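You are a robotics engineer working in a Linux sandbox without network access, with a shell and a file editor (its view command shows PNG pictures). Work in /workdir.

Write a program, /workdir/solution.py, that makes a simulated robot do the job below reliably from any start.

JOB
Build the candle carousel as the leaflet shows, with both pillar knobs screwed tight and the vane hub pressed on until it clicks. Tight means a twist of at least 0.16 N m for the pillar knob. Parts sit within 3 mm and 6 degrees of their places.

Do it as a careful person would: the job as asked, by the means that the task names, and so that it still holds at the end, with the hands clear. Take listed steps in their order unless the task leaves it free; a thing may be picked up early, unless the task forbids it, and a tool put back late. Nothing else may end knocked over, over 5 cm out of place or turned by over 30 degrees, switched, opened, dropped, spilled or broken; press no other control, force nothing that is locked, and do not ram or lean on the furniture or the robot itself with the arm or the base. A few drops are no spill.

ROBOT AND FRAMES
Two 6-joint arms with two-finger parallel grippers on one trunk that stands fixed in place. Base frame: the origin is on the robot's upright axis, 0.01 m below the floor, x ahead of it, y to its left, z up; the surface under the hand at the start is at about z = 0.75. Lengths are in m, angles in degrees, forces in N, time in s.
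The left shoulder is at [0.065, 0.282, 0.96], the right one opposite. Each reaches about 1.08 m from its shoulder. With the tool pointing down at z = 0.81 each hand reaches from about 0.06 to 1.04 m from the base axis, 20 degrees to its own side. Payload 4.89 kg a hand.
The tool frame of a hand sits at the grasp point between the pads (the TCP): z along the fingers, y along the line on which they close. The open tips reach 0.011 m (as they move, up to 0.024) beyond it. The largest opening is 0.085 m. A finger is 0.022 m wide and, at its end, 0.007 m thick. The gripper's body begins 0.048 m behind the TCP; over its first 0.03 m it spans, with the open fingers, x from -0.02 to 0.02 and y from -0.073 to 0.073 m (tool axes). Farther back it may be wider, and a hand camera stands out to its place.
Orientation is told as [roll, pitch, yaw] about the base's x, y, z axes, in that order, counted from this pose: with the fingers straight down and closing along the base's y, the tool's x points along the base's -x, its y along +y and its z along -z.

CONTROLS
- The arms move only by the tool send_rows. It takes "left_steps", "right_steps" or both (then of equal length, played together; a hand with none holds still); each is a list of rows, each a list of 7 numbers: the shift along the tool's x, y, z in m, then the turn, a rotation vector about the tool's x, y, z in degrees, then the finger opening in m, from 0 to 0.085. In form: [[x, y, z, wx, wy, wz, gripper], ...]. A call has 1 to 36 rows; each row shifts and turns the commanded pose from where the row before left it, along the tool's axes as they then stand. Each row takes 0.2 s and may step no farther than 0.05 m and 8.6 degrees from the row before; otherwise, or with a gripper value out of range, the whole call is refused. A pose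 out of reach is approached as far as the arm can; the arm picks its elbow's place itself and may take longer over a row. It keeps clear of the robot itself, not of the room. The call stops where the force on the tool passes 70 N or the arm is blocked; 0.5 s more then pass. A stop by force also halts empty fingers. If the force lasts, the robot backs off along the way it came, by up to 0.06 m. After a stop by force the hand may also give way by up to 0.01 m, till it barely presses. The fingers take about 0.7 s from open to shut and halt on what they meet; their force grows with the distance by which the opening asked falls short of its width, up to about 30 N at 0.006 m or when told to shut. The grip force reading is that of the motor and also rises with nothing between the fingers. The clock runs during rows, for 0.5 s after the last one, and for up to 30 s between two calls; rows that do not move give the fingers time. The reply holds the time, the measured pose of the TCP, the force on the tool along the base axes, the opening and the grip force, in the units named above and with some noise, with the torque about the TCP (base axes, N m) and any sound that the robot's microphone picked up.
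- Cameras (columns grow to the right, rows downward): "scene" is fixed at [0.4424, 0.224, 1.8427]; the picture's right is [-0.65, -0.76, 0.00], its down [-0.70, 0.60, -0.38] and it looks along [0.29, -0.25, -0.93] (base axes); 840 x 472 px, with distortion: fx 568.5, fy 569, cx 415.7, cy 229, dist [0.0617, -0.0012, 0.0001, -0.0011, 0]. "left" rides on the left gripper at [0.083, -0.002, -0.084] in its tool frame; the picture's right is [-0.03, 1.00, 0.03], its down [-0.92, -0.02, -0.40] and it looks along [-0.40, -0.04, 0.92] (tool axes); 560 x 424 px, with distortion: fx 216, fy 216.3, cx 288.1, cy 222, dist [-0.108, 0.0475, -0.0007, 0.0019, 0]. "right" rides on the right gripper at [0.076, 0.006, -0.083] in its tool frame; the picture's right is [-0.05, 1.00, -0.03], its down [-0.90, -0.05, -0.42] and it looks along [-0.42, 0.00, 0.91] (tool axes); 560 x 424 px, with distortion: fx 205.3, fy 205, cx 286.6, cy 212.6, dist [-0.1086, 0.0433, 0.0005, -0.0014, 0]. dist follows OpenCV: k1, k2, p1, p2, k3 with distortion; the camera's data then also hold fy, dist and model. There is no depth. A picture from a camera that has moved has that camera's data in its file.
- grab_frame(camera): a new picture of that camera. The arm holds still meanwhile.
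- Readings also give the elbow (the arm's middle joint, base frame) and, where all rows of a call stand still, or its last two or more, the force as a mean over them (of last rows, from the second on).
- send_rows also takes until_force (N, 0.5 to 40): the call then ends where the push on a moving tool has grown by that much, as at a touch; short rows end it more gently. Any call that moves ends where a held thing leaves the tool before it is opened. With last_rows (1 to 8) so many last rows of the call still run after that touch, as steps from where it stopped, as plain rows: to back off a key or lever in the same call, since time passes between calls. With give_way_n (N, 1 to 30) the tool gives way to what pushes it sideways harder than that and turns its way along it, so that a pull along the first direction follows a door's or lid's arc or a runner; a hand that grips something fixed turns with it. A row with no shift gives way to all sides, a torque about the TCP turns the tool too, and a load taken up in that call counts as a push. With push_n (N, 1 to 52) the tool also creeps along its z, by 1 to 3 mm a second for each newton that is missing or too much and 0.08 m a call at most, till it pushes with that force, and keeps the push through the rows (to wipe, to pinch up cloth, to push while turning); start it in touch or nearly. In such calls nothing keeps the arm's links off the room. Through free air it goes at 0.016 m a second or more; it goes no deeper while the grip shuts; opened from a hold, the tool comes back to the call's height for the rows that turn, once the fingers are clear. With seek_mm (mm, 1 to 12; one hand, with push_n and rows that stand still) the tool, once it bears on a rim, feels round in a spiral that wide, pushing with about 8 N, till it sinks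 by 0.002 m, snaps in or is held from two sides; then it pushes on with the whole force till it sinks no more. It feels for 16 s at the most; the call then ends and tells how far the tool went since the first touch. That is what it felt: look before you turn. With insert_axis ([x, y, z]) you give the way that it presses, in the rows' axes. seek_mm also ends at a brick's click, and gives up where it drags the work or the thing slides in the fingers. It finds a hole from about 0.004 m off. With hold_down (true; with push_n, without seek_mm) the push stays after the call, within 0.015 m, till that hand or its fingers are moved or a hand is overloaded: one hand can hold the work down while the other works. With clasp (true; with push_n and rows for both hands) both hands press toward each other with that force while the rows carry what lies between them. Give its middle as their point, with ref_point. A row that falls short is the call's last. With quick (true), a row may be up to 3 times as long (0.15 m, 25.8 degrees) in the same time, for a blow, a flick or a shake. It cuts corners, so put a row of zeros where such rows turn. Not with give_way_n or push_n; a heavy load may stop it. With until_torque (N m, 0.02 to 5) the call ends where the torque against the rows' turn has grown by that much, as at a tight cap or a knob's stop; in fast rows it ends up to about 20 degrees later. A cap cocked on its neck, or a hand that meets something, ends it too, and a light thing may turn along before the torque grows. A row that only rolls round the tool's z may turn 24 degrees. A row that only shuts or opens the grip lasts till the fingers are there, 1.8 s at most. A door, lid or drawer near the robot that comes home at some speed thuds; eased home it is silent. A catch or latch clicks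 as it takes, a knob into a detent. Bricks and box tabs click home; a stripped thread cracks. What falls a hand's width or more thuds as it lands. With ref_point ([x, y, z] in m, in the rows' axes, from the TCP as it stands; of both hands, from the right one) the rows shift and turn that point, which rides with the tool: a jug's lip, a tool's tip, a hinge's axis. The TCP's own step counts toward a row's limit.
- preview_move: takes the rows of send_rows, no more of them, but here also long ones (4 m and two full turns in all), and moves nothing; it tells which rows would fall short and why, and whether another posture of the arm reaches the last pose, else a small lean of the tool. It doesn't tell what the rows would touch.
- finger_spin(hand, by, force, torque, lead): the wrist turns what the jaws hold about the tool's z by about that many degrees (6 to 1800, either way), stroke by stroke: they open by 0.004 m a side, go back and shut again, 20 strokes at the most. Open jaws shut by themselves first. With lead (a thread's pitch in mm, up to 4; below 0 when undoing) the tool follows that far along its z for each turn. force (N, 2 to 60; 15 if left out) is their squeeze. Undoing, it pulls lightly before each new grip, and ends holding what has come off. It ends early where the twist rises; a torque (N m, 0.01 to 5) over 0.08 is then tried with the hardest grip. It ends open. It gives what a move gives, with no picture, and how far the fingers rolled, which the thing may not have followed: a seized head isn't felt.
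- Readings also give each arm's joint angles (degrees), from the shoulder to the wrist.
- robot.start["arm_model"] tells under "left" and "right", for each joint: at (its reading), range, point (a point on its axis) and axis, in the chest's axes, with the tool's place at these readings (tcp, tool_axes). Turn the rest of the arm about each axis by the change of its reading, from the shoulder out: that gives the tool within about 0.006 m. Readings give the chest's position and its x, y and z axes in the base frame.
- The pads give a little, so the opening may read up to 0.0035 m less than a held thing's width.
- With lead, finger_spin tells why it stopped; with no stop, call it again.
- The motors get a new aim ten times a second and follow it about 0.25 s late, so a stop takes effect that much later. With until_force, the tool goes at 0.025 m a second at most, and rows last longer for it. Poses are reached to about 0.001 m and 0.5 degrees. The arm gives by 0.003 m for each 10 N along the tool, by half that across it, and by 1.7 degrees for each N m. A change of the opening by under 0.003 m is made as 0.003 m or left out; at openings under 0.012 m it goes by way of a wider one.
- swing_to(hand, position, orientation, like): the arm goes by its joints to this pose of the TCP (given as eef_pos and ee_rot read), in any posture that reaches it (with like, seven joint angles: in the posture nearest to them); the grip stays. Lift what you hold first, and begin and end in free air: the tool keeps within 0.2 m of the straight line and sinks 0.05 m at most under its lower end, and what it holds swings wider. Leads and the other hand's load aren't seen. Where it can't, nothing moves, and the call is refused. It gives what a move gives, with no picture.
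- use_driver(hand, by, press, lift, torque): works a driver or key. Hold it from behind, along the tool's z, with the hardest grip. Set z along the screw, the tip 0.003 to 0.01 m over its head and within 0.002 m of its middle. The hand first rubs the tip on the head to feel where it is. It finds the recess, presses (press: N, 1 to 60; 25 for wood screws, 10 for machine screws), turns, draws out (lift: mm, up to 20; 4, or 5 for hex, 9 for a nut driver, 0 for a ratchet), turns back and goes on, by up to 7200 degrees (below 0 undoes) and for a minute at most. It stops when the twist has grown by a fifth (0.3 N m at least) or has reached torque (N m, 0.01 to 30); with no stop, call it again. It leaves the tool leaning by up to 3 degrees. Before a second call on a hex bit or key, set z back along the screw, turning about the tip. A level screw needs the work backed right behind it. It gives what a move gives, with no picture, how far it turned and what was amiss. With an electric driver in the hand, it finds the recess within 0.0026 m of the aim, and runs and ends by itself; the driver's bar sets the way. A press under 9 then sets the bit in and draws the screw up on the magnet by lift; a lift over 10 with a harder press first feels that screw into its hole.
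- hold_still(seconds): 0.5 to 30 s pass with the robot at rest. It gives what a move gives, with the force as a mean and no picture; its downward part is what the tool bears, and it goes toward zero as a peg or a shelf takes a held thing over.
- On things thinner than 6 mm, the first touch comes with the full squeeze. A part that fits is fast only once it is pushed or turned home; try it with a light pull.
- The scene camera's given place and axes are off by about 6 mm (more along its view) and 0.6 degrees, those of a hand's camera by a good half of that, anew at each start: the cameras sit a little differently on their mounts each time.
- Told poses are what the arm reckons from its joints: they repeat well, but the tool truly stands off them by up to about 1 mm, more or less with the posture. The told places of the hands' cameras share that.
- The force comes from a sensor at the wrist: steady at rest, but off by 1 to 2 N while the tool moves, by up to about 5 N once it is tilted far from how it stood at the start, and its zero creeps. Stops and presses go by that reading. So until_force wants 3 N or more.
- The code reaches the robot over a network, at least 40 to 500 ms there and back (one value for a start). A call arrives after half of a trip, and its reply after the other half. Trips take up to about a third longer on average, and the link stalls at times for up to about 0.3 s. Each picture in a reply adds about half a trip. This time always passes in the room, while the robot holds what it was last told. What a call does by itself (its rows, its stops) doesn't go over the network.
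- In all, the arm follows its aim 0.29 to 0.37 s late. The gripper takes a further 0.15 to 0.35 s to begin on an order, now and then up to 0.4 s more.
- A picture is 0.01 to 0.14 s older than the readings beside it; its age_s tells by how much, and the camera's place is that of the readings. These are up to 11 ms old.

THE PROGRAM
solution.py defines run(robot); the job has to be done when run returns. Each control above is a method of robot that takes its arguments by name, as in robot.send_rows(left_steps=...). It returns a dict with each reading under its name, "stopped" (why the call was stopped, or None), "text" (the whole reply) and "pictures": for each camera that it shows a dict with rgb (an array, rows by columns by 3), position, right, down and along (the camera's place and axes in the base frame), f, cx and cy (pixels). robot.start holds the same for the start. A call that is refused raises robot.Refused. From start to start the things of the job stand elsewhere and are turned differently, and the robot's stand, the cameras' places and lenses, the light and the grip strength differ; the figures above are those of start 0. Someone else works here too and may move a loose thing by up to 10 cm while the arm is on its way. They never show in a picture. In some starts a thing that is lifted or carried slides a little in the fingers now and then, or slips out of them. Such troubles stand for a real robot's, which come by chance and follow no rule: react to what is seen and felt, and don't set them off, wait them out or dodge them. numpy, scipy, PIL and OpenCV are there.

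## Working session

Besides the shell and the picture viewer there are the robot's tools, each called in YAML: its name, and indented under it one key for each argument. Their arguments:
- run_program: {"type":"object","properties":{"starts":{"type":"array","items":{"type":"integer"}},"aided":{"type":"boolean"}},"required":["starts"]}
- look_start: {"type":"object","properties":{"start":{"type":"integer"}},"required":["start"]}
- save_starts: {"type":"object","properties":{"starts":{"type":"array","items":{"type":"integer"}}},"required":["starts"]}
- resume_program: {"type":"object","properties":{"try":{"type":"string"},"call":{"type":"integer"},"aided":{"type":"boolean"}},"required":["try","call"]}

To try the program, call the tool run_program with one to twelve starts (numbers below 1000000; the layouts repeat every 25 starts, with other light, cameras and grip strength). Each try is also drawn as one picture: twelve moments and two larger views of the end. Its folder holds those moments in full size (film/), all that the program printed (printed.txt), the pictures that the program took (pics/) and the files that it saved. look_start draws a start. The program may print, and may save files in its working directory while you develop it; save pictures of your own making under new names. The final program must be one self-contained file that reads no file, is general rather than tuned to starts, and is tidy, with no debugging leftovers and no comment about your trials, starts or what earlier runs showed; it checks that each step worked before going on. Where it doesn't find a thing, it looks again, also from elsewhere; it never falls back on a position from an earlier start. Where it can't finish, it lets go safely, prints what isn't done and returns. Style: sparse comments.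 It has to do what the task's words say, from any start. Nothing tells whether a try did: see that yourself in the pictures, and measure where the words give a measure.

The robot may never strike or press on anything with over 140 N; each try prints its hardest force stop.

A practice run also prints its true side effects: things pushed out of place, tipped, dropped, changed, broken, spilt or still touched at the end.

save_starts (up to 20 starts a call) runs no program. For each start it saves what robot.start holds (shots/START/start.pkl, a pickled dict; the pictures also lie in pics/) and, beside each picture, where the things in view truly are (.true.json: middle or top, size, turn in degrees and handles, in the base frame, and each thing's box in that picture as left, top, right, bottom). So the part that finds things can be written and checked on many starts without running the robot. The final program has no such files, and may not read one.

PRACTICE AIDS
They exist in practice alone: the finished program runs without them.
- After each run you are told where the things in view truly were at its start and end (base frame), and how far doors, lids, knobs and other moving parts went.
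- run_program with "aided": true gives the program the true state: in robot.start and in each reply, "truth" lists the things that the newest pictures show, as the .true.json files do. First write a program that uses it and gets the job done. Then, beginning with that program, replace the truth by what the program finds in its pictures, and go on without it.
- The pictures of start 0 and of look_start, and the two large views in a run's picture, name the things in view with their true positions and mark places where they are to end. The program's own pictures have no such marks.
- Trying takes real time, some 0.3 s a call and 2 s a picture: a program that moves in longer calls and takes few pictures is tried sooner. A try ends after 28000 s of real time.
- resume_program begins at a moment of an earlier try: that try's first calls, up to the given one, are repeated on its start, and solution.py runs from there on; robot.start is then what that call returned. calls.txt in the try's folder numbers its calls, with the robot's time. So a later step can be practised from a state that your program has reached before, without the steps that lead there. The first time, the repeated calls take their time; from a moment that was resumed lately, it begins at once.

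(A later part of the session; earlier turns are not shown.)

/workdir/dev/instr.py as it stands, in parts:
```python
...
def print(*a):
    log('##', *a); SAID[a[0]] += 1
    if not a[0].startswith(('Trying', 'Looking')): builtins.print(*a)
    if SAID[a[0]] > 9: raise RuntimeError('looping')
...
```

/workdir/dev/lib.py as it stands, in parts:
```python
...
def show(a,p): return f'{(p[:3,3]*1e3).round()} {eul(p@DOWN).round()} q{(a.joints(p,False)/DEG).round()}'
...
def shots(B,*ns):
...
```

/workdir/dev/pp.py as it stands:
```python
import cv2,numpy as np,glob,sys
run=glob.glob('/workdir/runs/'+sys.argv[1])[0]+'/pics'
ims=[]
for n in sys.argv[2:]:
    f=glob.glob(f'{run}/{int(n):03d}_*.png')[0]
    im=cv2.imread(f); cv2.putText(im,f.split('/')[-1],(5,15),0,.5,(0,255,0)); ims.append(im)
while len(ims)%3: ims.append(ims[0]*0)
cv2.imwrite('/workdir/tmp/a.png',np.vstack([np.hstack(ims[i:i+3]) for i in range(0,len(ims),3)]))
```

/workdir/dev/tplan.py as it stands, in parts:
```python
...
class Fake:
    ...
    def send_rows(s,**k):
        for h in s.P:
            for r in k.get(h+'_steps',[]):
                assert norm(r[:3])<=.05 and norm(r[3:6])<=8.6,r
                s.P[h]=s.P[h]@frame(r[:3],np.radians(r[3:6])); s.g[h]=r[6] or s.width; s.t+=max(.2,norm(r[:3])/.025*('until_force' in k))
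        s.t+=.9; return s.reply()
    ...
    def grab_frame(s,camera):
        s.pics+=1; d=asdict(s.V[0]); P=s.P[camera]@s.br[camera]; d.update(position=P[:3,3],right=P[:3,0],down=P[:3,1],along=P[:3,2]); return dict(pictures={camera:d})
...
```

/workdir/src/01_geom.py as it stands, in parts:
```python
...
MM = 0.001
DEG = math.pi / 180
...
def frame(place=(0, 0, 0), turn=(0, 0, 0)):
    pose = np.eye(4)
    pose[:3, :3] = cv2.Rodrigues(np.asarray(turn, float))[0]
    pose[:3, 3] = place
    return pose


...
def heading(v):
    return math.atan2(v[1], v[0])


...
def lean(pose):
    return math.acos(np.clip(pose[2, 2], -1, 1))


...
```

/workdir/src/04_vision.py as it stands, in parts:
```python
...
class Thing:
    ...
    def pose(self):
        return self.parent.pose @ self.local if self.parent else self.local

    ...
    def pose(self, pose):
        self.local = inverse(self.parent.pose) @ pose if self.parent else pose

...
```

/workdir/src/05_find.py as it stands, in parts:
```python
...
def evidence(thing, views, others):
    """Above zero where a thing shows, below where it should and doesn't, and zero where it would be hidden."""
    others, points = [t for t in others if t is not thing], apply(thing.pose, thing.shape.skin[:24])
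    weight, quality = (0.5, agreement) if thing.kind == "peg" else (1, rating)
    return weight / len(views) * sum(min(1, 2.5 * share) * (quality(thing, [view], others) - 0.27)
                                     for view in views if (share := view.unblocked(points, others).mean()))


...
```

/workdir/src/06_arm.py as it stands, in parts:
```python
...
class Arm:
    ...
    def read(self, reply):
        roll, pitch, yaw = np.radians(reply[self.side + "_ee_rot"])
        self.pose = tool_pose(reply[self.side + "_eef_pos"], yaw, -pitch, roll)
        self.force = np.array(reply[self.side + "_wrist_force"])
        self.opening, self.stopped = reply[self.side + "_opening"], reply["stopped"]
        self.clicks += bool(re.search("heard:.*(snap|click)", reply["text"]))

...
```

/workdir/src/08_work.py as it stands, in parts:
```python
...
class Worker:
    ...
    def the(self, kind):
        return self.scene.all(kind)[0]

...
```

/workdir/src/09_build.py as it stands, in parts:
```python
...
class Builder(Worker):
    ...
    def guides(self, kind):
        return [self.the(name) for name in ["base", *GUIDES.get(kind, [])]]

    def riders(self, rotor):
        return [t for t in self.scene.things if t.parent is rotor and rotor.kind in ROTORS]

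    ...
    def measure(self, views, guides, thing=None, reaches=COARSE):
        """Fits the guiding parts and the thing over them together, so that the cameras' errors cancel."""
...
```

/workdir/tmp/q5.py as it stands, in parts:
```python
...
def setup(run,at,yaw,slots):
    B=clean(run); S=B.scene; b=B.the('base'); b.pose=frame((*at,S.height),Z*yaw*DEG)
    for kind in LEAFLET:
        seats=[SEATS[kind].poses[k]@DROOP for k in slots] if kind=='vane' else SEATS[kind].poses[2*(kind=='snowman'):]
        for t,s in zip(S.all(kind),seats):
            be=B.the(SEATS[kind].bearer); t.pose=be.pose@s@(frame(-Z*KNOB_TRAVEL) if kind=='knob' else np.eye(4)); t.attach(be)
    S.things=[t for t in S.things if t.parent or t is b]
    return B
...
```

```bash
cd /workdir && python3 dev/pp.py 074_start522 1033 1051 1052 1214 1235 1236; sed -n 1,60p src/03_parts.py; sed -n 95,142p src/05_find.py
```

```text
WOOD, WHITE, RED, GREEN, BROWN, BLACK, BRASS, STEEL = range(8)
CUPS = [polar(75, (45 + 90 * k) * DEG, 22) for k in range(4)]
RODS = [polar(74, 180 * k * DEG) for k in range(2)]
PEGS = [polar(27, 120 * k * DEG, 29) for k in range(3)]
SLOTS = block([-10], (-72, 0, 72), [20])
BLADE = np.vstack([block([x], (-half, half), (-0.4, 0.4))
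                   for x, half in ((34, 7.2), (86.6, 21.1), (91.4, 18.8), (97.7, 4.5))])
PEG = (2.3, 0), (2.3, 8), (1.5, 10.3)
PILLAR_END = [(11.8, 0), (11.8, 7.3), (8.8, 10.6)], [(8.8, 10.6), (10.9, 14), (9, 18)]
SHAPES = {
    "base": Shape(
        [(WOOD, lathe((105, 17), (105, 19.5), (103.2, 22), sides=72)), (BRASS, lathe((9, 22), (9, 40)))]
        + [(BRASS, lathe((3, 22), (3, 154.5), (2, 156), at=rod, sides=12)) for rod in RODS],
        [ring(4, 40)], [(wall, 5.5) for cup in CUPS for wall in (ring(23.1, 0, cup), ring(19.9, 0, cup)[::-1])]),
    "tealight": Shape([(WHITE, lathe((19, 0), (19, 16), sides=36))]),
    "turntable": Shape(
        [(WHITE, lathe((42, 23), (42, 29), sides=48)), (RED, lathe((6.4, 29), (6.9, 80), (6.6, 104))),
         (STEEL, lathe((2.8, 104), (2.8, 152), (1, 158), sides=12)),
         (BRASS, lathe((1.5, 0), (3, 3), (3, 23), sides=12))]
        + [(BRASS, lathe(*PEG, at=peg, sides=12)) for peg in PEGS]),
    "peg": Shape([(BRASS, lathe(*PEG, sides=12))]),
    "tree": Shape(
        [(BROWN, lathe((10.3, 0), (10.3, 17))), (GREEN, lathe((12.4, 17), (6.9, 30.7))),
         (GREEN, lathe((10.4, 30.7), (4.7, 44))), (GREEN, lathe((7.4, 44), (0.5, 60)))]),
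    "snowman": Shape(
        [(BROWN, lathe((10.3, 0), (10.3, 17))),
         (WHITE, lathe((9.3, 17), (11.3, 20), (12.1, 25), (10.3, 31), (4.8, 37))),
         (WHITE, lathe((5, 37), (8.6, 40.5), (9, 45), (6.8, 49.5), (5, 50.2))),
         (BLACK, lathe((8.9, 50.2), (8.9, 51.7))), (BLACK, lathe((5.4, 51.7), (5.4, 60)))]),
    "pillar": Shape(
        [(BROWN, lathe(*[(r, abs(end - z)) for r, z in profile])) for end in (0, 112) for profile in PILLAR_END]
        + [(BROWN, lathe((9, 18), (9.7, 56), (9, 94)))], [ring(4.4, 112, sides=12)]),
    "crossbar": Shape(
        [(WOOD, block((-88.2, 88.2), (-12.2, 12.2), (0, 12)))],
        [ring(3.3, 12, at, 12) for at in RODS + [(0, 0, 0)]]),
    "knob": Shape([(RED, lathe((8.8, 0), (12.6, 5.5), (12.7, 11), (11.5, 16), (8.6, 19.5), (3.5, 22)))]),
    "hub": Shape(
        [(RED, lathe((29.2, 0), (29.2, 14.7), sides=36)), (BRASS, lathe((7, 14.7), (7, 32.7), (3, 39)))],
        [square(3.95, polar(20, 60 * k * DEG, 14.7), 60 * k * DEG) for k in range(6)]),
    "vane": Shape(
        [(WOOD, block((-5.2, 34), (-5.9, 5.9), (0, 11.8))),
         (WOOD, np.vstack([square(half, Z * z) for half, z in ((3.9, 0), (3.9, -9.3), (2.7, -11.3))])),
         (WOOD, apply(frame(Z * 6, X * 30.5 * DEG), BLADE))]),
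    "rack": Shape([(WOOD, block((-24, 24), (-100, 100), (0, 20)))], [square(4.1, slot) for slot in SLOTS]),
    "stand": Shape([(WOOD, block((-44.4, 44.4), (-99.2, 99.2), (0, 11.5)))]),
    "leaflet": Shape([(WHITE, apply(frame(turn=Y * 30 * DEG), block((0, 1), (-210, 210), (1, 297))))],
                     spacing=4 * MM),
}
STAND_PEGS = block([0], (-78, -50, -29, 29, 50, 78), (20, 27, 34)) * MM
SHAPES["stand"].cloud = np.vstack([SHAPES["stand"].cloud, STAND_PEGS])


def tip_reach(opening):
    return math.sqrt(0.0575 ** 2 - (opening / 2 - 0.0057) ** 2) - 0.0337


def hand_boxes(opening, lens):
    """The hand as boxes (pose, half size) in its tool frame; the fingertips come first."""
        return found


def best_views(thing, views, count):
    """The nearest views that show a thing, from differing sides."""
    points = apply(thing.pose, thing.shape.skin[:16])
    worth = np.array([v.unblocked(points).mean() ** 2 / norm(v.eye - thing.middle) ** 2 for v in views])
    sides = unit(np.array([v.eye - thing.middle for v in views]))
    chosen = []
    while len(chosen) < count and worth.max() > 0:
        chosen.append(worth.argmax())
        worth *= np.minimum(1, norm(sides - sides[chosen[-1]], axis=1) / 0.6)
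    return [views[k] for k in chosen]


def sweep(thing, views, changes, others=()):
    """Gives a thing that change of pose, in its own axes, with which its edges agree best."""
    poses, scores = [thing.pose @ change for change in changes], []
    for thing.pose in poses:
        scores.append(agreement(thing, views, others))
    thing.pose = poses[np.argmax(scores)]


def spins(period, step):
    return [frame(turn=Z * angle * DEG) for angle in np.arange(-period / 2, period / 2, step)]


def slides(reach, way=Y):
    return [frame(way * length * MM) for length in range(-reach, reach + 1, 3)]


def likeness(thing, views, others=()):
    """The share of a thing's visible skin that has its colour."""
    shape, pose, scores = thing.shape, thing.pose, []
    chosen = shape.lit(pose)[:120]
    points, normals = apply(pose, shape.skin[chosen]), shape.normals[chosen] @ pose[:3, :3].T
    for view in views:
        seen = (normals * unit(view.eye - points)).sum(1) > 0.3
        seen &= view.unblocked(points, [t for t in others if t is not thing])
        if seen.any():
            scores += list(view.colours(view.project(points))[0, seen, shape.colours[chosen][seen]])
    return sum(scores) / (len(scores) + 1)


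def rating(thing, views, others=()):
    return agreement(thing, views, others) * min(1, 0.3 + likeness(thing, views, others))
```

View /workdir/tmp/a.png

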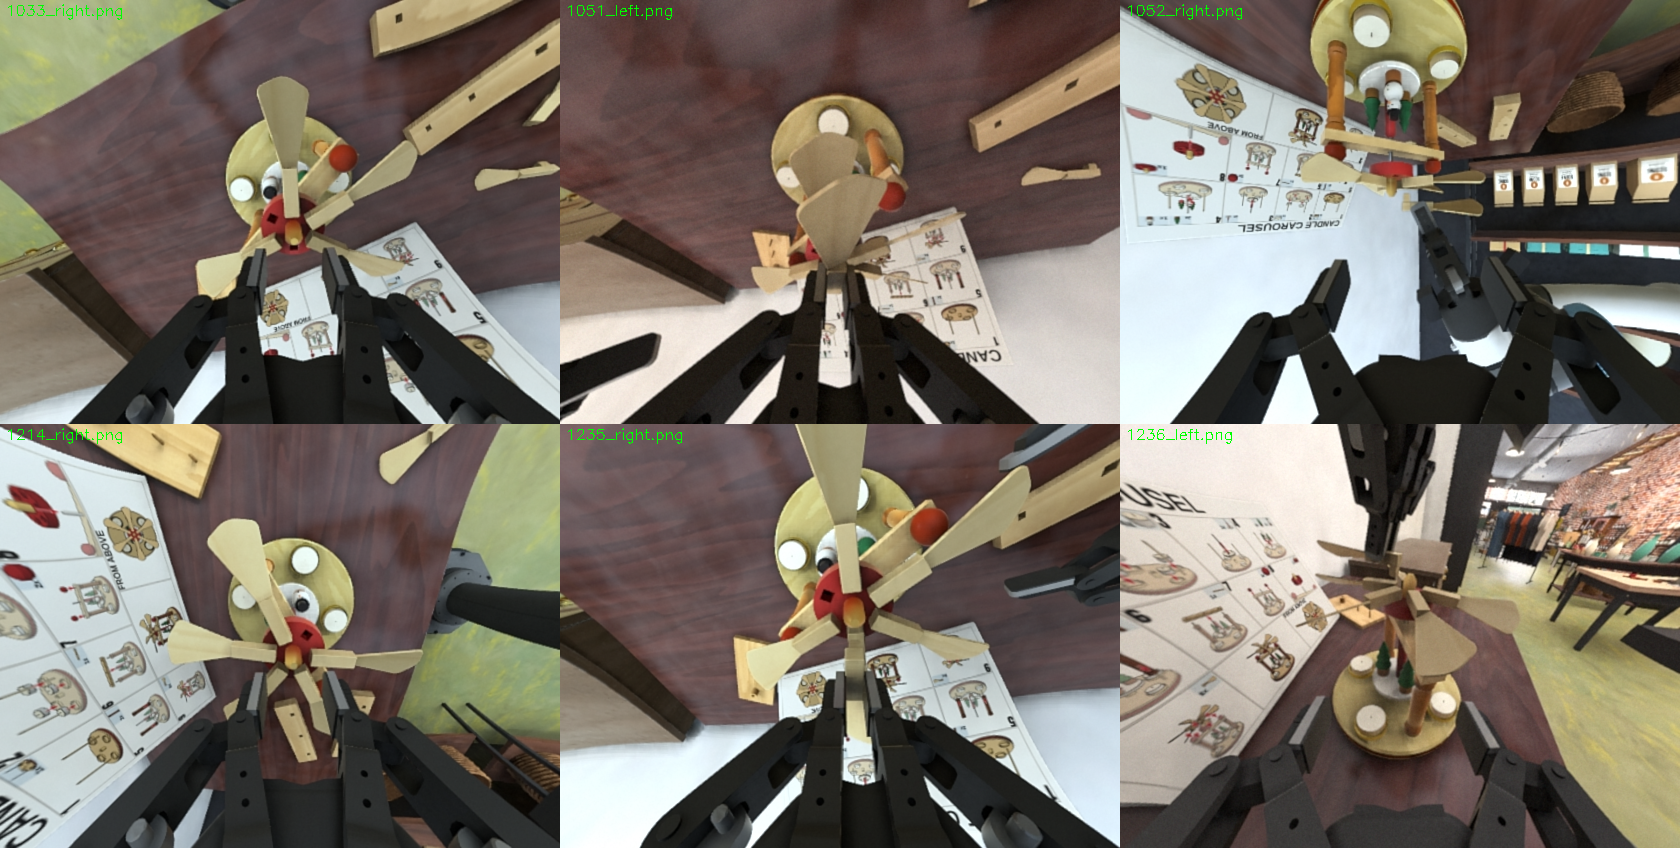

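```bash
cd /workdir && cat src/*.py | cmp - solution.py && echo same; ls runs | tail -8; for r in runs/04[459]_* runs/05[13456]_*; do echo $r $(ls $r/v 2>/dev/null | wc -l); done; nproc; sed -n '/def wrap_/,$p' dev/instr.py | head -120
```

```text
same
073_start473
073_start482
074_start507
074_start510
074_start519
074_start521
074_start522
074_start523
runs/044_start109 222
runs/044_start111 241
runs/044_start113 209
runs/044_start115 200
runs/044_start117 18
runs/044_start119 222
runs/045_start113 191
runs/045_start117 207
runs/045_start120 256
runs/045_start121 139
runs/045_start122 237
runs/045_start124 127
runs/049_start130 220
runs/049_start131 198
runs/049_start133 195
runs/049_start145 190
runs/049_start146 222
runs/049_start149 190
runs/051_start202 199
runs/051_start207 207
runs/051_start211 193
runs/051_start212 304
runs/051_start215 194
runs/051_start218 222
runs/053_start228 175
runs/053_start229 165
runs/053_start230 151
runs/053_start231 156
runs/053_start233 109
runs/053_start237 193
runs/054_start233 102
runs/055_start238 204
runs/055_start239 194
runs/055_start241 194
runs/055_start242 43
runs/055_start244 228
runs/055_start245 205
runs/056_start242 195
runs/056_start246 238
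runs/056_start247 209
runs/056_start248 194
runs/056_start249 192
runs/056_start250 207
2
def wrap_(cls, name):
    def deco(f):
        old = getattr(cls, name); setattr(cls, name, lambda s, *a, **k: f(old, s, *a, **k))
    return deco
def instrument():
    @wrap_(View, '__init__')
    def _(old, s, pic, *a): old(s, pic, *a); s.raw = pic
    @wrap_(Worker, 'look')
    def _(old, s, arm):
        v = old(s, arm); pickle.dump((dict(v.raw, rgb=cv2.imencode('.png', v.rgb)[1]), arm.side, dump(s)), open(f'v/{v.raw["n"]}.pkl', 'wb')); return v
    @wrap_(Worker, 'find_lost')
    def _(old, s, *a):
        pickle.dump(dump(s), open(f'ck/{R_.n}.pkl', 'wb')); L = R_.last
        with open('ck/index.txt', 'a') as f: builtins.print(R_.n, L['t'], *L['right_eef_pos'], *L['left_eef_pos'], file=f)
        log('-- ck cpu%.0f' % time.process_time()); lost = [t for t in s.scene.things if t.lost]; old(s, *a)
        for t in lost: log('found', t.kind, t.place / MM, eul(t.pose), terr(t, R_.truth))
    @wrap_(Worker, 'confirm')
    def _(old, s, t, views):
        p = t.place.copy(); r = old(s, t, views)
        log('  confirm', t.kind, r, '%.2f' % rating(t, views, s.scene.things), 'moved', (t.place - p) / MM, terr(t, R_.truth))
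        cv2.imwrite(f'ov/{R_.n:04d}_c_{t.kind}.jpg', overlay(views[-1], [t], s.scene.things, t)); return r
    @wrap_(Worker, 'pick')
    def _(old, s, m):
        log('PICK', m.thing.kind, m.arm.side, m.thing.place / MM, 'tool', eul(m.thing.pose @ m.take @ DOWN), 'cost %.1f' % m.cost, 'final' * bool(m.grasp.final), 'askew%.0f' % (gap(m.take, m.hold)[1] / DEG) * (m.thing.kind == 'vane')); old(s, m)
    @wrap_(Arm, 'trim')
    def _(old, s, p, q): n = R_.n; old(s, p, q); log('    trim', R_.n - n, (apply(s.pose, p) - q) / MM, 'drift', (s.pose - s.aim)[:3, 3] / MM)
    @wrap_(Arm, 'set_grip')
    def _(old, s, o): old(s, o); o not in (0, 34 * MM) or log('  opening %.1f' % (s.opening / MM), 'force', R_.last[s.side + '_grasp_force'])
    @wrap_(Worker, 'set_down')
    def _(old, s, arm, g): log('SET', arm.held.kind, g[:3, 3] / MM); old(s, arm, g)
    @wrap_(Worker, 'drive')
    def _(old, s, arm, legs, *a):
        if arm.held and s.table is not None:
            P = np.array([(p @ arm.held.local)[:3, 3] for leg in [[arm.aim]] + legs for p in leg])
            log('  carry', arm.held.kind, 'minx-edge %.0f' % ((P[:, 0].min() - s.table[:, 0].min()) / MM), 'ends %.0f' % ((P[[0, -1], 0].min() - s.table[:, 0].min()) / MM), 'top %.0f' % ((P[:, 2].max() - s.scene.height) / MM), 'legs', len(legs))
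        old(s, arm, legs, *a)
    @wrap_(Worker, 'go')
    def _(old, s, arm, stops):
        a = arm.aim
        try: old(s, arm, stops)
        except Trouble:
            for p in (a, arm.pose, *stops): log('   go', arm.side, p[:3, 3] / MM, eul(p @ DOWN), arm.joints(p, False) / DEG)
            log('   true joints', R_.last[arm.side + '_joint angles'], R_.last['text'][-300:].replace('\n', ' ')); raise
    @wrap_(Worker, 'feel_table')
    def _(old, s): h = old(s); log('table seen %.4f felt %.4f' % (s.scene.height, h)); return h
    @wrap_(Builder, 'orient')
    def _(old, s, r, v): a = old(s, r, v); a and log('  ## ORIENT', r.kind, a); return a
    @wrap_(Builder, 'turn_rotor')
    def _(old, s, r, a): log('TURN', r.kind, round(a / DEG)); old(s, r, a)
    @wrap_(Builder, 'mount')
    def _(old, s, arm, g): log('MOUNT', arm.held.kind, 'tool', eul(g @ inverse(arm.held.local) @ DOWN)); old(s, arm, g)
    @wrap_(Worker, 'release')
    def _(old, s, arm): log('  release at', (arm.held.place - Z * s.scene.height) / MM, 'F', arm.force, 'g%.1f' % (arm.opening / MM), R_.last[arm.side + '_grasp_force']); return old(s, arm)
    @wrap_(Builder, 'measure')
    def _(old, s, views, bearers, thing=None, *a):
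        return old(s, views, bearers, thing, *a) if INLOC else told(old, s, views, bearers, thing, *a)
    @wrap_(Builder, 'locate')
    def _(old, s, *a):
        INLOC.append(1)
        try: told(old, s, *a)
        finally: INLOC.pop()
    INLOC = []
    def told(old, s, views, bearers, thing=None, *a):
        parts = [*bearers] + [thing] * bool(thing); before = [p.local for p in parts]; r0 = old(s, views, bearers, thing, *a); r = r0 or [agreement(p, views, s.scene.things) for p in parts]
        truth = [x for v in views for x in (v.raw['truth'].get('things', []) if isinstance(v.raw['truth'], dict) else v.raw['truth'])]
        log('  m%d' % len(views), ' | '.join(f'{p.kind} {sc:.2f} d{(p.local - b)[:3, 3] / MM} r{turn_of(p.local @ inverse(b)) / DEG} {terr(p, truth)}' for p, b, sc in zip(parts, before, r)))
        cv2.imwrite(f'ov/{R_.n:04d}_m_{parts[-1].kind}.jpg', np.hstack([overlay(v, parts, s.scene.things, parts[-1]) for v in views])); return r0
run_ = run
def run(robot):
    global R_, Builder
    R_ = Rec(robot); instrument()
    for d in ('ck', 'ov', 'v'): os.makedirs(d, exist_ok=True)
    S = robot.start
    if S['t'] > 1:
        key = np.array([S['t'] / 3000, *S['right_eef_pos'], *S['left_eef_pos']]); c = []
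        for f in glob.glob('/workdir/runs/*/ck/index.txt'):
            for l in open(f):
                n, *x = map(float, l.split()); x[0] /= 3000; c.append((norm(key - x), f.replace('index.txt', '%d.pkl' % n), int(n)))
        e, f, R_.n = min(c); log('resume', f, e); B = load(pickle.load(open(f, 'rb')), R_); B.survey = lambda: None
        cls = Builder; cls.__new__ = lambda *a: B; cls.__init__ = lambda *a: None
    try: run_(R_)
    except Exception: log(traceback.format_exc()); builtins.print(traceback.format_exc().split('\n')[-2])
    builtins.print(*[f'{k[14:-1]} x{n};' for k, n in SAID.items() if k.startswith('Trying')])
    import resource; log('END cpu%.0f mem%.0f' % (time.process_time(), resource.getrusage(0).ru_maxrss / 1e3))
```

```bash
cd /workdir && ls runs/074_start522/pics | grep png | awk -F_ '$1>=985 && $1<=1260' | tr '\n' ' '; echo; awk '$1+0>=1020 && $1+0<=1036' runs/074_start522/calls.txt | cut -c1-220; python3 dev/pp.py 074_start522 $(ls runs/074_start522/pics | grep png | awk -F_ '($1>=1015 && $1<=1033) || ($1>=1200 && $1<=1214){print $1}' | sort -n | tr '\n' ' ')
```

```text
1010_left.png 1011_right.png 1013_left.png 1014_right.png 1019_left.png 1020_right.png 1026_right.png 1033_right.png 1036_left.png 1039_left.png 1051_left.png 1052_right.png 1060_left.png 1061_right.png 1068_left.png 1069_right.png 1075_left.png 1076_right.png 1083_left.png 1084_right.png 1094_left.png 1098_right.png 1101_right.png 1111_right.png 1112_left.png 1121_right.png 1122_left.png 1131_right.png 1132_left.png 1137_right.png 1138_left.png 1147_right.png 1148_left.png 1153_left.png 1156_left.png 1172_left.png 1176_right.png 1179_right.png 1181_right.png 1186_right.png 1189_right.png 1203_right.png 1208_right.png 1214_right.png 1218_right.png 1221_right.png 1235_right.png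 1236_left.png 1244_right.png 1245_left.png 1254_right.png 1259_right.png 988_right.png 989_left.png 992_left.png 995_left.png 
1020 2359.4 s send_rows
1021 2361.3 s send_rows
1022 2363.8 s send_rows
1023 2367.0 s send_rows
1024 2368.4 s send_rows
1025 2370.5 s send_rows
1026 2370.8 s grab_frame
1027 2377.8 s send_rows
1028 2379.7 s send_rows
1029 2383.0 s send_rows
1030 2383.3 s grab_frame
1031 2384.5 s send_rows
1032 2386.9 s send_rows
1033 2387.2 s grab_frame
1034 2388.4 s send_rows
1035 2390.1 s send_rows
1036 2391.9 s send_rows
```

View /workdir/tmp/a.png

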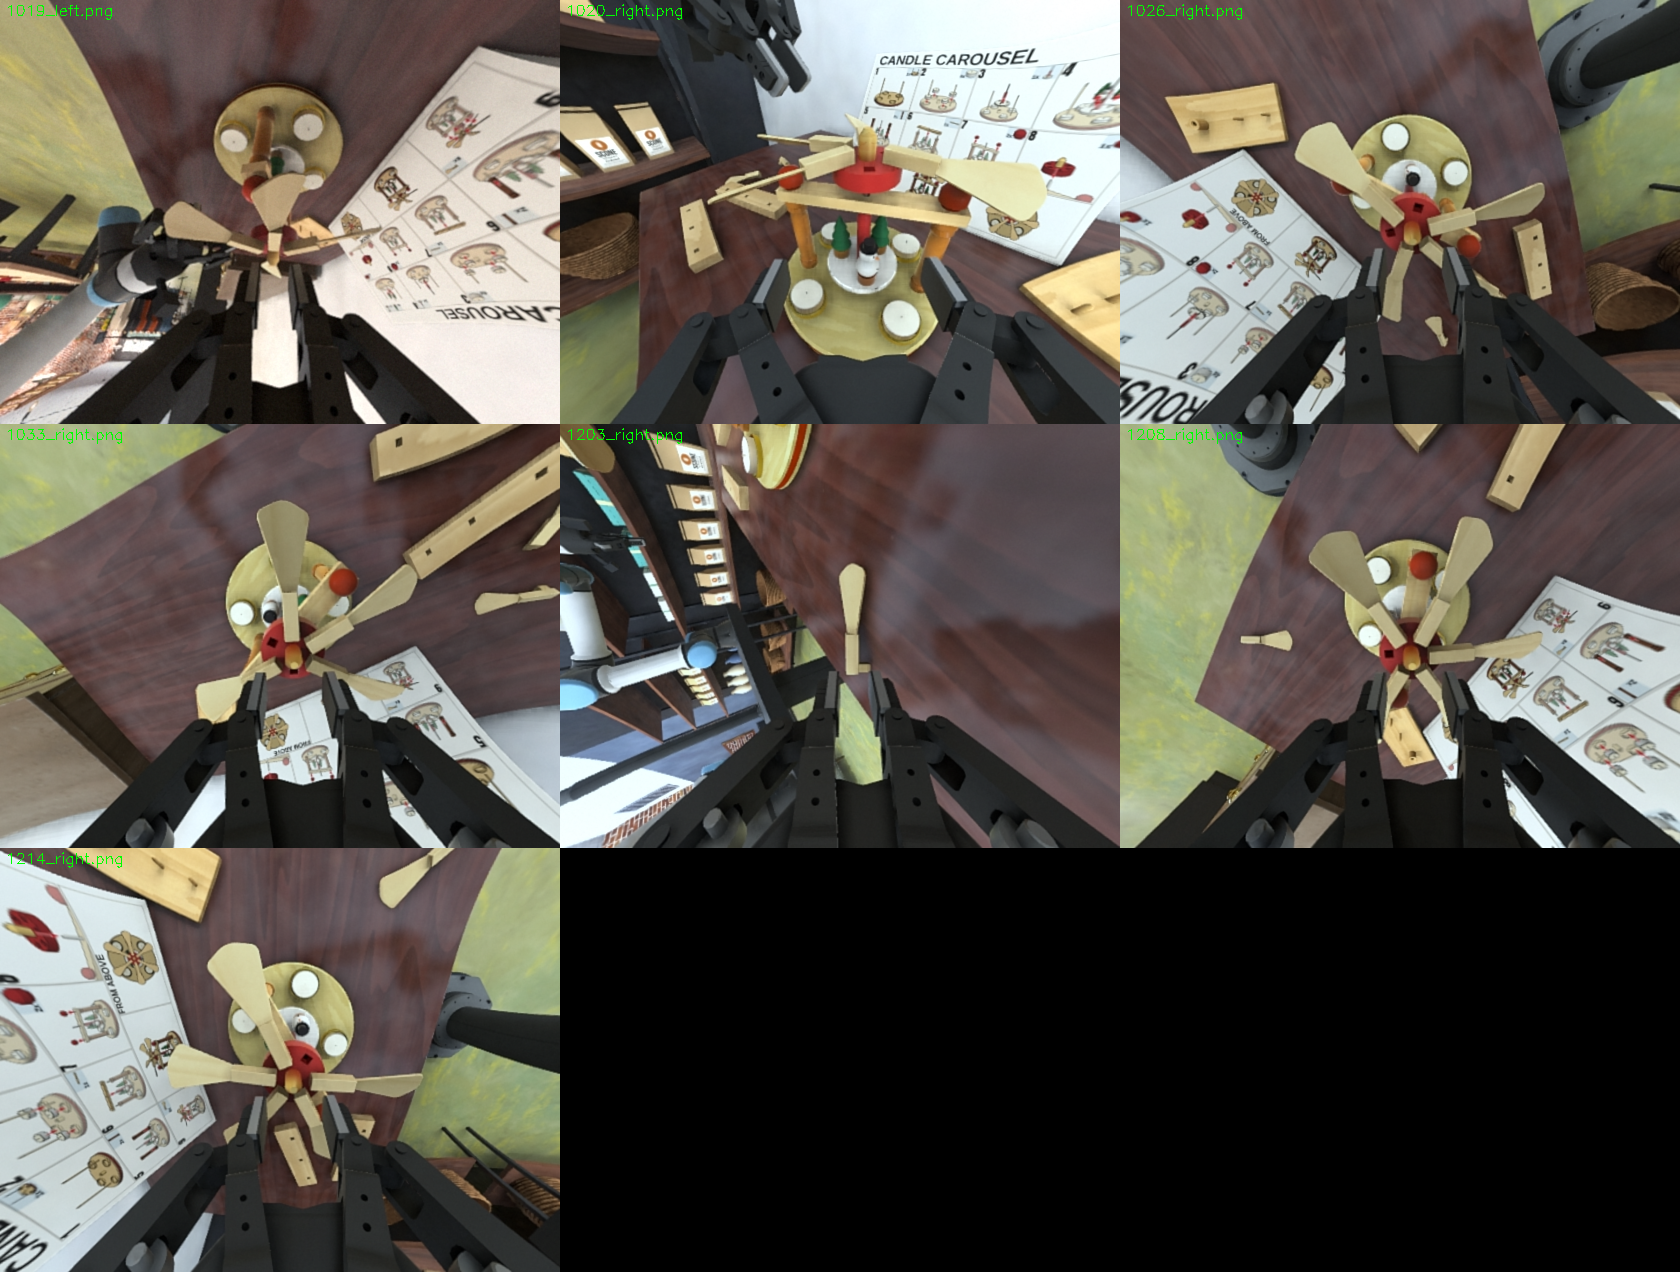

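```bash
cd /workdir && ls runs/056_start246 ; cat runs/0{44,45,49,51,53,54,55,56}_*/log.txt 2>/dev/null | grep -A6 "TURN hub" | grep -v "^--" | grep "TURN\|opening\| m1\|ORIENT" | sed 's/base [^|]*|//' | cut -c1-150 | head -60; awk '$1+0>=1015 && $1+0<=1027' runs/074_start522/calls.txt;  awk '$1+0>=1197 && $1+0<=1212' runs/074_start522/calls.txt; cat src/06_arm.py | sed -n '/def call/,$p' | head -150
```

```text
calls.txt
ck
film
film.png
log.txt
ov
pics
printed.txt
solution.py
v
903 1802s TURN hub 120
908 1810s   m1  hub 0.80 d[0.4 0.1 0.3] r[-0.9  0.7 -0.6] -
910 1814s   opening 13.6 force 32.8
914 1821s   m1  hub 0.78 d[1.5 1.8 0.3] r[-1.2  0.6 -3.6] -
809 1564s TURN hub 100
812 1571s   m1  hub 0.83 d[-1.1 -0.3  0.2] r[ 0.6 -0.2 -1.3] -
814 1576s   opening 14.0 force 33.7
818 1582s   m1  hub 0.80 d[ 1.  -0.9  0.2] r[-0.1  0.4  3.4] -
679 1310s TURN hub -20
682 1318s   m1  hub 0.85 d[-0.3  0.4 -0. ] r[ 0.1 -0.3  3.7] -
684 1322s   opening 14.0 force 31.7
688 1326s   m1  hub 0.79 d[-0.6  0.6  0.1] r[-0.1 -0.5  1.5] -
723 1382s TURN hub -40
728 1397s   m1  hub 0.83 d[-0.8  0.1  0.2] r[0.4 0.3 3.1] -
730 1401s   opening 14.0 force 31.9
734 1406s   m1  hub 0.80 d[-1.4  0.3  0.2] r[ 0.5  0.3 -1.6] -
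890 1838s TURN hub 40
894 1844s   m1  hub 0.84 d[-0.1  0.1  0.2] r[-0.   0.3 -3.9] -
896 1849s   opening 13.9 force 32.5
900 1854s   m1  hub 0.83 d[-0.8 -0.1  0.2] r[ 0.1 -0.2  3.9] -
673 1350s TURN hub -80
679 1368s   m1  hub 0.83 d[-0.2 -1.3  0.3] r[-0.2  0.3  3.1] -
681 1373s   opening 14.0 force 34.0
685 1379s   m1  hub 0.86 d[-1.3 -1.   0.3] r[ 0.  -0.4 -0.7] -
770 1528s TURN hub 80
776 1545s   m1  hub 0.83 d[1.1 0.5 0.3] r[-0.4 -0.4 -3.8] -
778 1549s   opening 14.1 force 43.1
782 1555s   m1  hub 0.82 d[0.6 1.2 0.3] r[ 0.1 -0.7 -3.6] -
949 1966s TURN hub -100
955 1982s   m1  hub 0.82 d[-0.6 -1.   0.2] r[-0.2  0.1  0.2] -
957 1986s   opening 14.0 force 33.1
961 1993s   m1  hub 0.81 d[-2.2  0.   0.3] r[-0.2 -0.7 -4.5] -
983 2033s TURN hub 160
985 2038s   m1  hub 0.84 d[ 0.2 -0.   0.2] r[-0.2  0.  -0.7] -
987 2043s   opening 14.0 force 33.0
991 2051s   m1  hub 0.81 d[ 1.9 -0.5  0.1] r[0.2 0.9 3.6] -
970 1951s TURN hub -140
974 1958s   m1  hub 0.82 d[ 0.2 -0.2  0.2] r[ 0.1  0.4 -0.5] -
976 1963s   opening 14.0 force 42.8
980 1970s   m1  hub 0.84 d[-0.2 -1.3  0.3] r[ 0.7  0.3 -7.6] -
761 1469s TURN hub 120
766 1483s   m1  hub 0.80 d[-0.1 -0.   0.2] r[-0.4 -0.3  2.3] -
768 1487s   opening 14.0 force 40.9
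772 1494s   m1  hub 0.84 d[-1.3 -2.3  0.2] r[ 0.5 -0.6  0.5] -
680 1311s TURN hub 100
686 1328s   m1  hub 0.90 d[-0.7  0.9  0.2] r[ 1.   0.3 -2.4] -
688 1332s   opening 14.0 force 40.8
692 1339s   m1  hub 0.89 d[-0.3  0.1  0.2] r[ 0.6  0.7 -2. ] -
658 1501s TURN hub 140
663 1520s   m1  hub 0.81 d[0.2 0.4 0.1] r[-0.2  0.1 -4.5] -
665 1525s   opening 14.0 force 39.8
669 1533s   m1  hub 0.87 d[ 0.1 -2.3  0.2] r[-0.1  0.1 -1.2] -
702 1500s TURN hub 80
705 1506s   m1  hub 0.83 d[-0.  -0.7  0. ] r[ 0.2 -0.4  0.7] -
707 1510s   opening 14.0 force 41.0
711 1517s   m1  hub 0.81 d[ 0.4 -0.4  0.3] r[ 0.4  0.2 -0.1] -
744 1572s TURN hub -40
750 1586s   m1  hub 0.79 d[-0.1  0.5  0.2] r[-0.2 -0.1  3.4] -
752 1591s   opening 14.0 force 40.7
756 1597s   m1  hub 0.87 d[-0.3 -0.   0. ] r[0.2 0.5 1.2] -
1015 2337.6 s grab_frame
1016 2337.9 s grab_frame
1017 2340.5 s send_rows
1018 2354.1 s send_rows
1019 2357.4 s send_rows
1020 2359.4 s send_rows
1021 2361.3 s send_rows
1022 2363.8 s send_rows
1023 2367.0 s send_rows
1024 2368.4 s send_rows
1025 2370.5 s send_rows
1026 2370.8 s grab_frame
1027 2377.8 s send_rows
1197 2764.3 s send_rows
1198 2764.6 s grab_frame
1199 2766.0 s send_rows
1200 2768.4 s send_rows
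1201 2768.7 s grab_frame
1202 2769.9 s send_rows
1203 2771.6 s send_rows
1204 2772.6 s send_rows
1205 2773.7 s send_rows
1206 2774.8 s send_rows
1207 2776.4 s send_rows
1208 2778.0 s send_rows
1209 2782.5 s send_rows
1210 2784.6 s send_rows
1211 2787.3 s send_rows
1212 2788.3 s send_rows
```

```bash
cd /workdir && awk '$1+0>=948 && $1+0<=975{printf "%s %.1f %s; ", $1, $2-p, substr($4,1,4)} {p=$2}' runs/074_start522/calls.txt; echo; awk '$1+0>=1128 && $1+0<=1156{printf "%s %.1f %s; ", $1, $2-p, substr($4,1,4)} {p=$2}' runs/074_start522/calls.txt; echo; grep -n "class Arm" src/*.py; sed -n '/    def send/,$p' src/06_arm.py | head -130; cat runs/0{44,45,49,51,53,54,55,56}_*/log.txt 2>/dev/null | grep -A6 "TURN hub" | grep "opening\|ORIENT" | awk '{print $3,$4}' | sort | uniq -c
```

```text
948 0.5 grab; 949 2.1 send; 950 3.4 send; 951 1.7 send; 952 1.9 send; 953 0.2 grab; 954 0.4 grab; 955 7.2 send; 956 2.3 send; 957 1.8 send; 958 7.1 send; 959 1.2 send; 960 0.3 grab; 961 2.5 send; 962 1.9 send; 963 3.3 send; 964 2.2 send; 965 1.4 send; 966 0.2 grab; 967 4.3 send; 968 3.5 send; 969 0.3 grab; 970 1.2 send; 971 2.5 send; 972 0.3 grab; 973 1.2 send; 974 1.7 send; 975 1.0 send; 
1128 6.9 send; 1129 2.0 send; 1130 3.0 send; 1131 1.8 send; 1132 1.8 send; 1133 0.4 grab; 1134 4.2 send; 1135 1.7 send; 1136 3.8 send; 1137 1.1 send; 1138 0.2 grab; 1139 2.5 send; 1140 1.8 send; 1141 5.0 send; 1142 2.3 send; 1143 1.3 send; 1144 0.2 grab; 1145 3.0 send; 1146 3.2 send; 1147 1.8 send; 1148 0.3 grab; 1149 1.2 send; 1150 2.5 send; 1151 0.3 grab; 1152 1.2 send; 1153 1.7 send; 1154 1.1 send; 1155 1.0 send; 1156 1.1 send; 
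src/06_arm.py:33:class Arm:
      1 opening 13.6
      1 opening 13.9
     13 opening 14.0
      2 opening 14.1
```

```bash
cd /workdir && cat > tmp/q7.py <<'E'
__name__='x'; exec(open('/workdir/tmp/q5.py').read())
for ns,slots in (((1019,1020),(0,1,2,4)),((1026,),(0,1,2,4)),((1033,),(0,1,2,4)),((1147,1148),(0,1,2,3,4)),((1208,),(0,1,2,3,4)),((1214,),(0,1,2,3,4)),((1235,1236),(0,1,2,3,4))):
    B=setup('074_start522',(.871,-.183),115,slots); hub=B.the('hub')
    V=shots(B,*ns); arm=V[0].mount; arm.opening=.038; V=shots(B,*ns)
    G=B.guides('vane'); B.measure(V,G[:1]); h0=hub.local
    def ev(a):
        hub.local=h0@frame(turn=Z*a*DEG); return sum(evidence(r,V,B.scene.things) for r in B.riders(hub))
    a=max(range(0,360,3),key=ev); ev(a); sc=B.measure(V,G)
    print(ns,np.round(sc,2),'riders',sorted(round(heading(r.pose[:3,0])/DEG)%360 for r in B.riders(hub)),'tilt %.1f'%(lean(hub.pose)/DEG),hub.place/MM,arm.side,show(arm,arm.pose),flush=True)
E
python3 tmp/q7.py; sed -n 33,260p src/06_arm.py
```

```text
(1019, 1020) [0.74 0.73] riders [39, 99, 159, 279] tilt 0.3 [ 870.894  -183.2114  898.75  ] left [859. -99. 984.] [ -1. -38. -81.] q[ 17.  59.  35. 113.  56. -59.]
(1026,) [0.67 0.84] riders [40, 100, 160, 280] tilt 0.2 [ 870.8892 -183.2389  898.4982] right [ 871. -182.  984.] [ 0.  0. 56.] q[  7.  54.  34.  88.  90. -49.]
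(1033,) [0.78 0.87] riders [38, 98, 158, 278] tilt 0.5 [ 871.6105 -182.5199  898.4658] right [ 872. -183.  983.] [  0.  -0. -24.] q[ 7. 54. 34. 88. 90. 31.]
(1147, 1148) [0.78 0.61] riders [38, 98, 158, 218, 338] tilt 0.0 [ 872.4831 -182.5855  898.5111] right [ 893. -190. 1000.] [ -0. -12. -22.] q[  8.  50.  43. 103.  97.  30.]
(1208,) [0.82 0.87] riders [38, 98, 158, 278, 338] tilt 0.4 [ 872.4288 -182.7818  898.5442] right [ 873. -182.  984.] [  0.   0. -54.] q[ 7. 54. 34. 88. 90. 61.]
(1214,) [0.68 0.82] riders [50, 110, 170, 290, 350] tilt 0.4 [ 871.8547 -183.0204  898.4518] right [ 872. -183.  984.] [-0. -0. 86.] q[  7.  54.  35.  89.  90. -79.]
(1235, 1236) [0.75 0.81] riders [50, 110, 170, 290, 350] tilt 0.3 [ 872.1276 -182.2712  898.4157] right [ 906. -192.  973.] [ -0. -12. -15.] q[  8.  52.  43. 106.  95.  22.]
class Arm:
    """One arm: its kinematics (the left mirrors the right), its readings and the pose it was last told."""

    def __init__(self, robot, side):
        self.robot, self.side = robot, side
        self.mirror = np.array([1, 1 if side == "right" else -1, 1])
        self.root = SHOULDER * self.mirror
        self.rest = tool_pose(np.array([0.55, -0.45, 1.05]) * self.mirror)
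        self.clicks, self.misses, self.grasp, self.hold = 0, 0, None, None
        self.read(robot.start)
        self.aim, self.grip, self.held = self.pose, min(self.opening, WIDE), None
        self.fix = np.eye(4)
        self.bracket = inverse(self.pose) @ View(self.picture(), self).told
        self.hands = {}

    @property
    def lens(self):
        return self.bracket @ self.fix

    @property
    def gripping(self):
        return self.opening > max(2.5 * MM, self.grip + MM)

    def hand(self, opening):
        key = round(opening / MM)
        if key not in self.hands:
            self.hands[key] = Hand(key * MM, self.bracket)
        return self.hands[key]

    def read(self, reply):
        roll, pitch, yaw = np.radians(reply[self.side + "_ee_rot"])
        self.pose = tool_pose(reply[self.side + "_eef_pos"], yaw, -pitch, roll)
        self.force = np.array(reply[self.side + "_wrist_force"])
        self.opening, self.stopped = reply[self.side + "_opening"], reply["stopped"]
        self.clicks += bool(re.search("heard:.*(snap|click)", reply["text"]))

    def picture(self):
        return self.robot.grab_frame(camera=self.side)["pictures"][self.side]

    def joints(self, pose, strict=True):
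        """The six joint angles for a tool pose, or None where it is out of reach."""
        x, _, z, place = pose[:3].T * self.mirror
        wx, wy, wz = place - SHOULDER - HAND * z
        if strict and math.hypot(wx, wy) < 0.3:
            return None
        pan = math.atan2(wy, wx) - math.asin(OFFSET / math.hypot(wx, wy))
        c, s = math.cos(pan), math.sin(pan)
        out, across = c * z[0] + s * z[1], c * z[1] - s * z[0]
        slope = math.atan2(out, -z[2])
        u, v = c * wx + s * wy - WRIST * math.cos(slope), wz - WRIST * math.sin(slope)
        cosine = min(1, (u * u + v * v - UPPER ** 2 - FORE ** 2) / (2 * UPPER * FORE))
        elbow = math.acos(cosine)
        lift = math.atan2(u, v) - math.atan2(FORE * math.sin(elbow), UPPER + FORE * cosine)
        link = np.array([c * math.cos(slope), s * math.cos(slope), math.sin(slope)])
        roll = math.atan2(link @ (pose[:3, 1] * self.mirror) * self.mirror[1], -link @ x)
        angles = np.array([pan, lift, elbow, lift + elbow + slope, math.acos(np.clip(across, -1, 1)), roll])
        return angles if not strict or ((angles > LIMITS[0]) & (angles < LIMITS[1])).all() else None

    def leaning(self, pose):
        """This pose, leaning outward by as little as brings it within reach, or None."""
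        place = pose[:3, 3]
        axis = unit(np.cross(place - self.root, Z))
        poses = (turned(pose, axis * angle * DEG, place) for angle in range(13))
        return next((pose for pose in poses if self.joints(pose) is not None), None)

    def forward(self, angles):
        """The tool pose at these joint angles, and the links as balls (x, y, z, radius)."""
        pan, lift, elbow, pitch, bend, roll = angles
        out, side = polar(1, pan), polar(1, pan + math.pi / 2)
        slope = pitch - lift - elbow
        link = math.cos(slope) * out + math.sin(slope) * Z
        under = math.sin(slope) * out - math.cos(slope) * Z
        knee = SHOULDER + UPPER * (math.sin(lift) * out + math.cos(lift) * Z)
        end = knee + FORE * (math.sin(lift + elbow) * out + math.cos(lift + elbow) * Z)
        cross = end + OFFSET * side
        wrist = cross + WRIST * link
        z = math.cos(bend) * side + math.sin(bend) * under
        flank = math.sin(bend) * side - math.cos(bend) * under
        x = math.sin(roll) * flank - math.cos(roll) * link
        y = math.cos(roll) * flank + math.sin(roll) * link
        pose = np.eye(4)
        pose[:3] = (np.array([x, y * self.mirror[1], z, wrist + HAND * z]) * self.mirror).T
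        limbs = ((SHOULDER + OFFSET * side, knee + OFFSET * side, 0.065, 6), (knee, knee + 0.15 * side, 0.07, 3),
                 (knee, end, 0.05, 8), (end - 0.025 * side, cross, 0.05, 5),
                 (cross - 0.03 * link, wrist, 0.05, 4), (wrist - 0.03 * z, wrist + 0.09 * z, 0.048, 5))
        starts, ends, radii, counts = zip(*limbs)
        shares = np.array([[k / (count - 1)] for count in counts for k in range(count)])
        centres = np.repeat(starts, counts, 0) * (1 - shares) + np.repeat(ends, counts, 0) * shares
        return pose, np.column_stack([centres * self.mirror, np.repeat(radii, counts)])

    def body(self, pose):
        """Balls round the links, the camera, the hand and what it holds."""
        parts = [(self.lens[:3, 3], 0.035), (-Z * 0.08, 0.08), (-Z * 0.015, 0.03 + self.opening / 2)]
        if self.held:
            parts.append((apply(self.held.local, self.held.shape.middle), self.held.shape.radius))
        links = self.forward(self.joints(pose, strict=False))[1]
        return np.vstack([links] + [[*apply(pose, centre), radius] for centre, radius in parts])

    def effort(self, pose):
        turns = self.joints(pose, strict=False) - self.joints(self.aim, strict=False)
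        return 0.2 * math.sqrt(abs(turns) @ (3, 2, 1, 1, 1, 1))

    def glide(self, start, end, step=0.04, turn=8.3 * DEG):
        """Poses on the way that is straight in the joints' angles."""
        a, b = self.joints(start, strict=False), self.joints(end, strict=False)
        count = len(line(start, end, step, turn))
        while True:
            poses = [self.forward(a + (b - a) * k / count)[0] for k in range(1, count)] + [end]
            excess = np.max([np.divide(gap(p, q), (step, turn)) for p, q in zip([start] + poses, poses)])
            if excess <= 1:
                return poses
            count = math.ceil(count * excess)

    def follow(self, poses, **options):
        """Sends one row for each pose. Returns whether the arm went through without a stop."""
        for first in range(0, len(poses), 36):
            chunk = [self.aim] + poses[first:first + 36]
            steps = [inverse(a) @ b for a, b in zip(chunk, chunk[1:])]
            rows = [[*step[:3, 3].tolist(), *np.degrees(turn_of(step)).tolist(), float(self.grip)] for step in steps]
            self.read(self.robot.send_rows(**{self.side + "_steps": rows}, **options))
            self.aim = chunk[-1]
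            if set(options) - {"until_force"} or self.stopped and "on the row's line" not in self.stopped:
                self.aim = self.pose
            elif self.stopped:
                way = chunk[-1][:3, 3] - chunk[0][:3, 3]
                share = (self.pose[:3, 3] - chunk[0][:3, 3]) @ way / (way @ way + 1e-9)
                self.aim = between(chunk[0], chunk[-1], np.clip(share, 0, 1))
            if self.held and not self.gripping:
                thing = self.let_go()
                thing.lost = True
                raise Trouble(f"the {thing.kind} slipped out of the fingers")
            if self.stopped:
                return False
        return True

    def move(self, pose, step=0.02, **options):
        return self.follow(line(self.aim, pose, step), **options)

    def shift(self, by, step=0.02, **options):
        return self.move(shifted(self.aim, by), step, **options)

        self.grip = min(opening, WIDE)
        if not self.follow([self.aim] * 2):
            self.follow([self.aim] * 4)

    def settle(self):
        """The pads centre what they hold: it can only slide and turn between them."""
        pad = frame(self.grasp.pad)
        slide = inverse(pad) @ self.held.local @ self.hold @ pad
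        self.held.local = pad @ frame(slide[:3, 3] * (1, 0, 1), turn_of(slide) * Y) @ inverse(self.hold @ pad)

    def pinches(self, thing):
        between_pads = block((-9, 0, 9), [0], range(-30, 0, 4)) * MM + Z * tip_reach(self.opening)
        return thing.shape.contains(apply(inverse(thing.local), between_pads), MM).any()

    def pads(self):
        """Axes between the pads, with z the way in which a held thing would sag."""
        return frame(self.grasp.pad, Y * math.atan2(-self.pose[2, 0], -self.pose[2, 2]))

    def seek(self):
        self.follow([self.aim] * 2, push_n=8, seek_mm=3, insert_axis=(-self.aim[2, :3]).tolist())

    def spin(self, **order):
        self.read(self.robot.finger_spin(hand=self.side, **order))
        self.aim = self.pose

    def let_go(self):
        thing, self.held = self.held, None
        thing.attach(None)
        return thing

    def trim(self, point, place):
        """Brings a point of the tool to a place. Turning about the wrist is finer than shifting."""
        for _ in range(3):
            miss = place - apply(self.pose, point)
            if norm(miss * (1, 1, 0.4)) < 0.38 * MM:
                break
            wrist = apply(self.aim, -Z * HAND)
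            lever = apply(self.aim, point) - wrist
            turn, share = np.cross(lever, miss) / (lever @ lever), lever @ miss / (lever @ lever)
            self.move(shifted(turned(self.aim, turn, wrist), share * lever))
```

```bash
cd /workdir && cat > solution.py <<'E'
import numpy as np
def run(robot):
    def say(tag, r):
        print(tag, r["right_eef_pos"], r["right_ee_rot"], "F", r["right_wrist_force"], "T", r["right_ft_torque"], "g", r["right_opening"], r["right_grasp_force"], r["stopped"], r["text"][r["text"].find("heard"):][:60] if "heard" in r["text"] else "")
    say("start", robot.start)
    robot.grab_frame(camera="right")
    for k in range(3):
        say("turn", robot.send_rows(right_steps=[[0, 0, 0, 0, 0, 8, 0]] * 3))
        robot.grab_frame(camera="right")
    say("open", robot.send_rows(right_steps=[[0, 0, 0, 0, 0, 0, 0.038]] * 2))
    robot.grab_frame(camera="right")
    say("up", robot.send_rows(right_steps=[[0, 0, -0.015, 0, 0, 0, 0.038]] * 2))
    robot.grab_frame(camera="right")
    raise SystemExit
E
```

```text
(no output)
```

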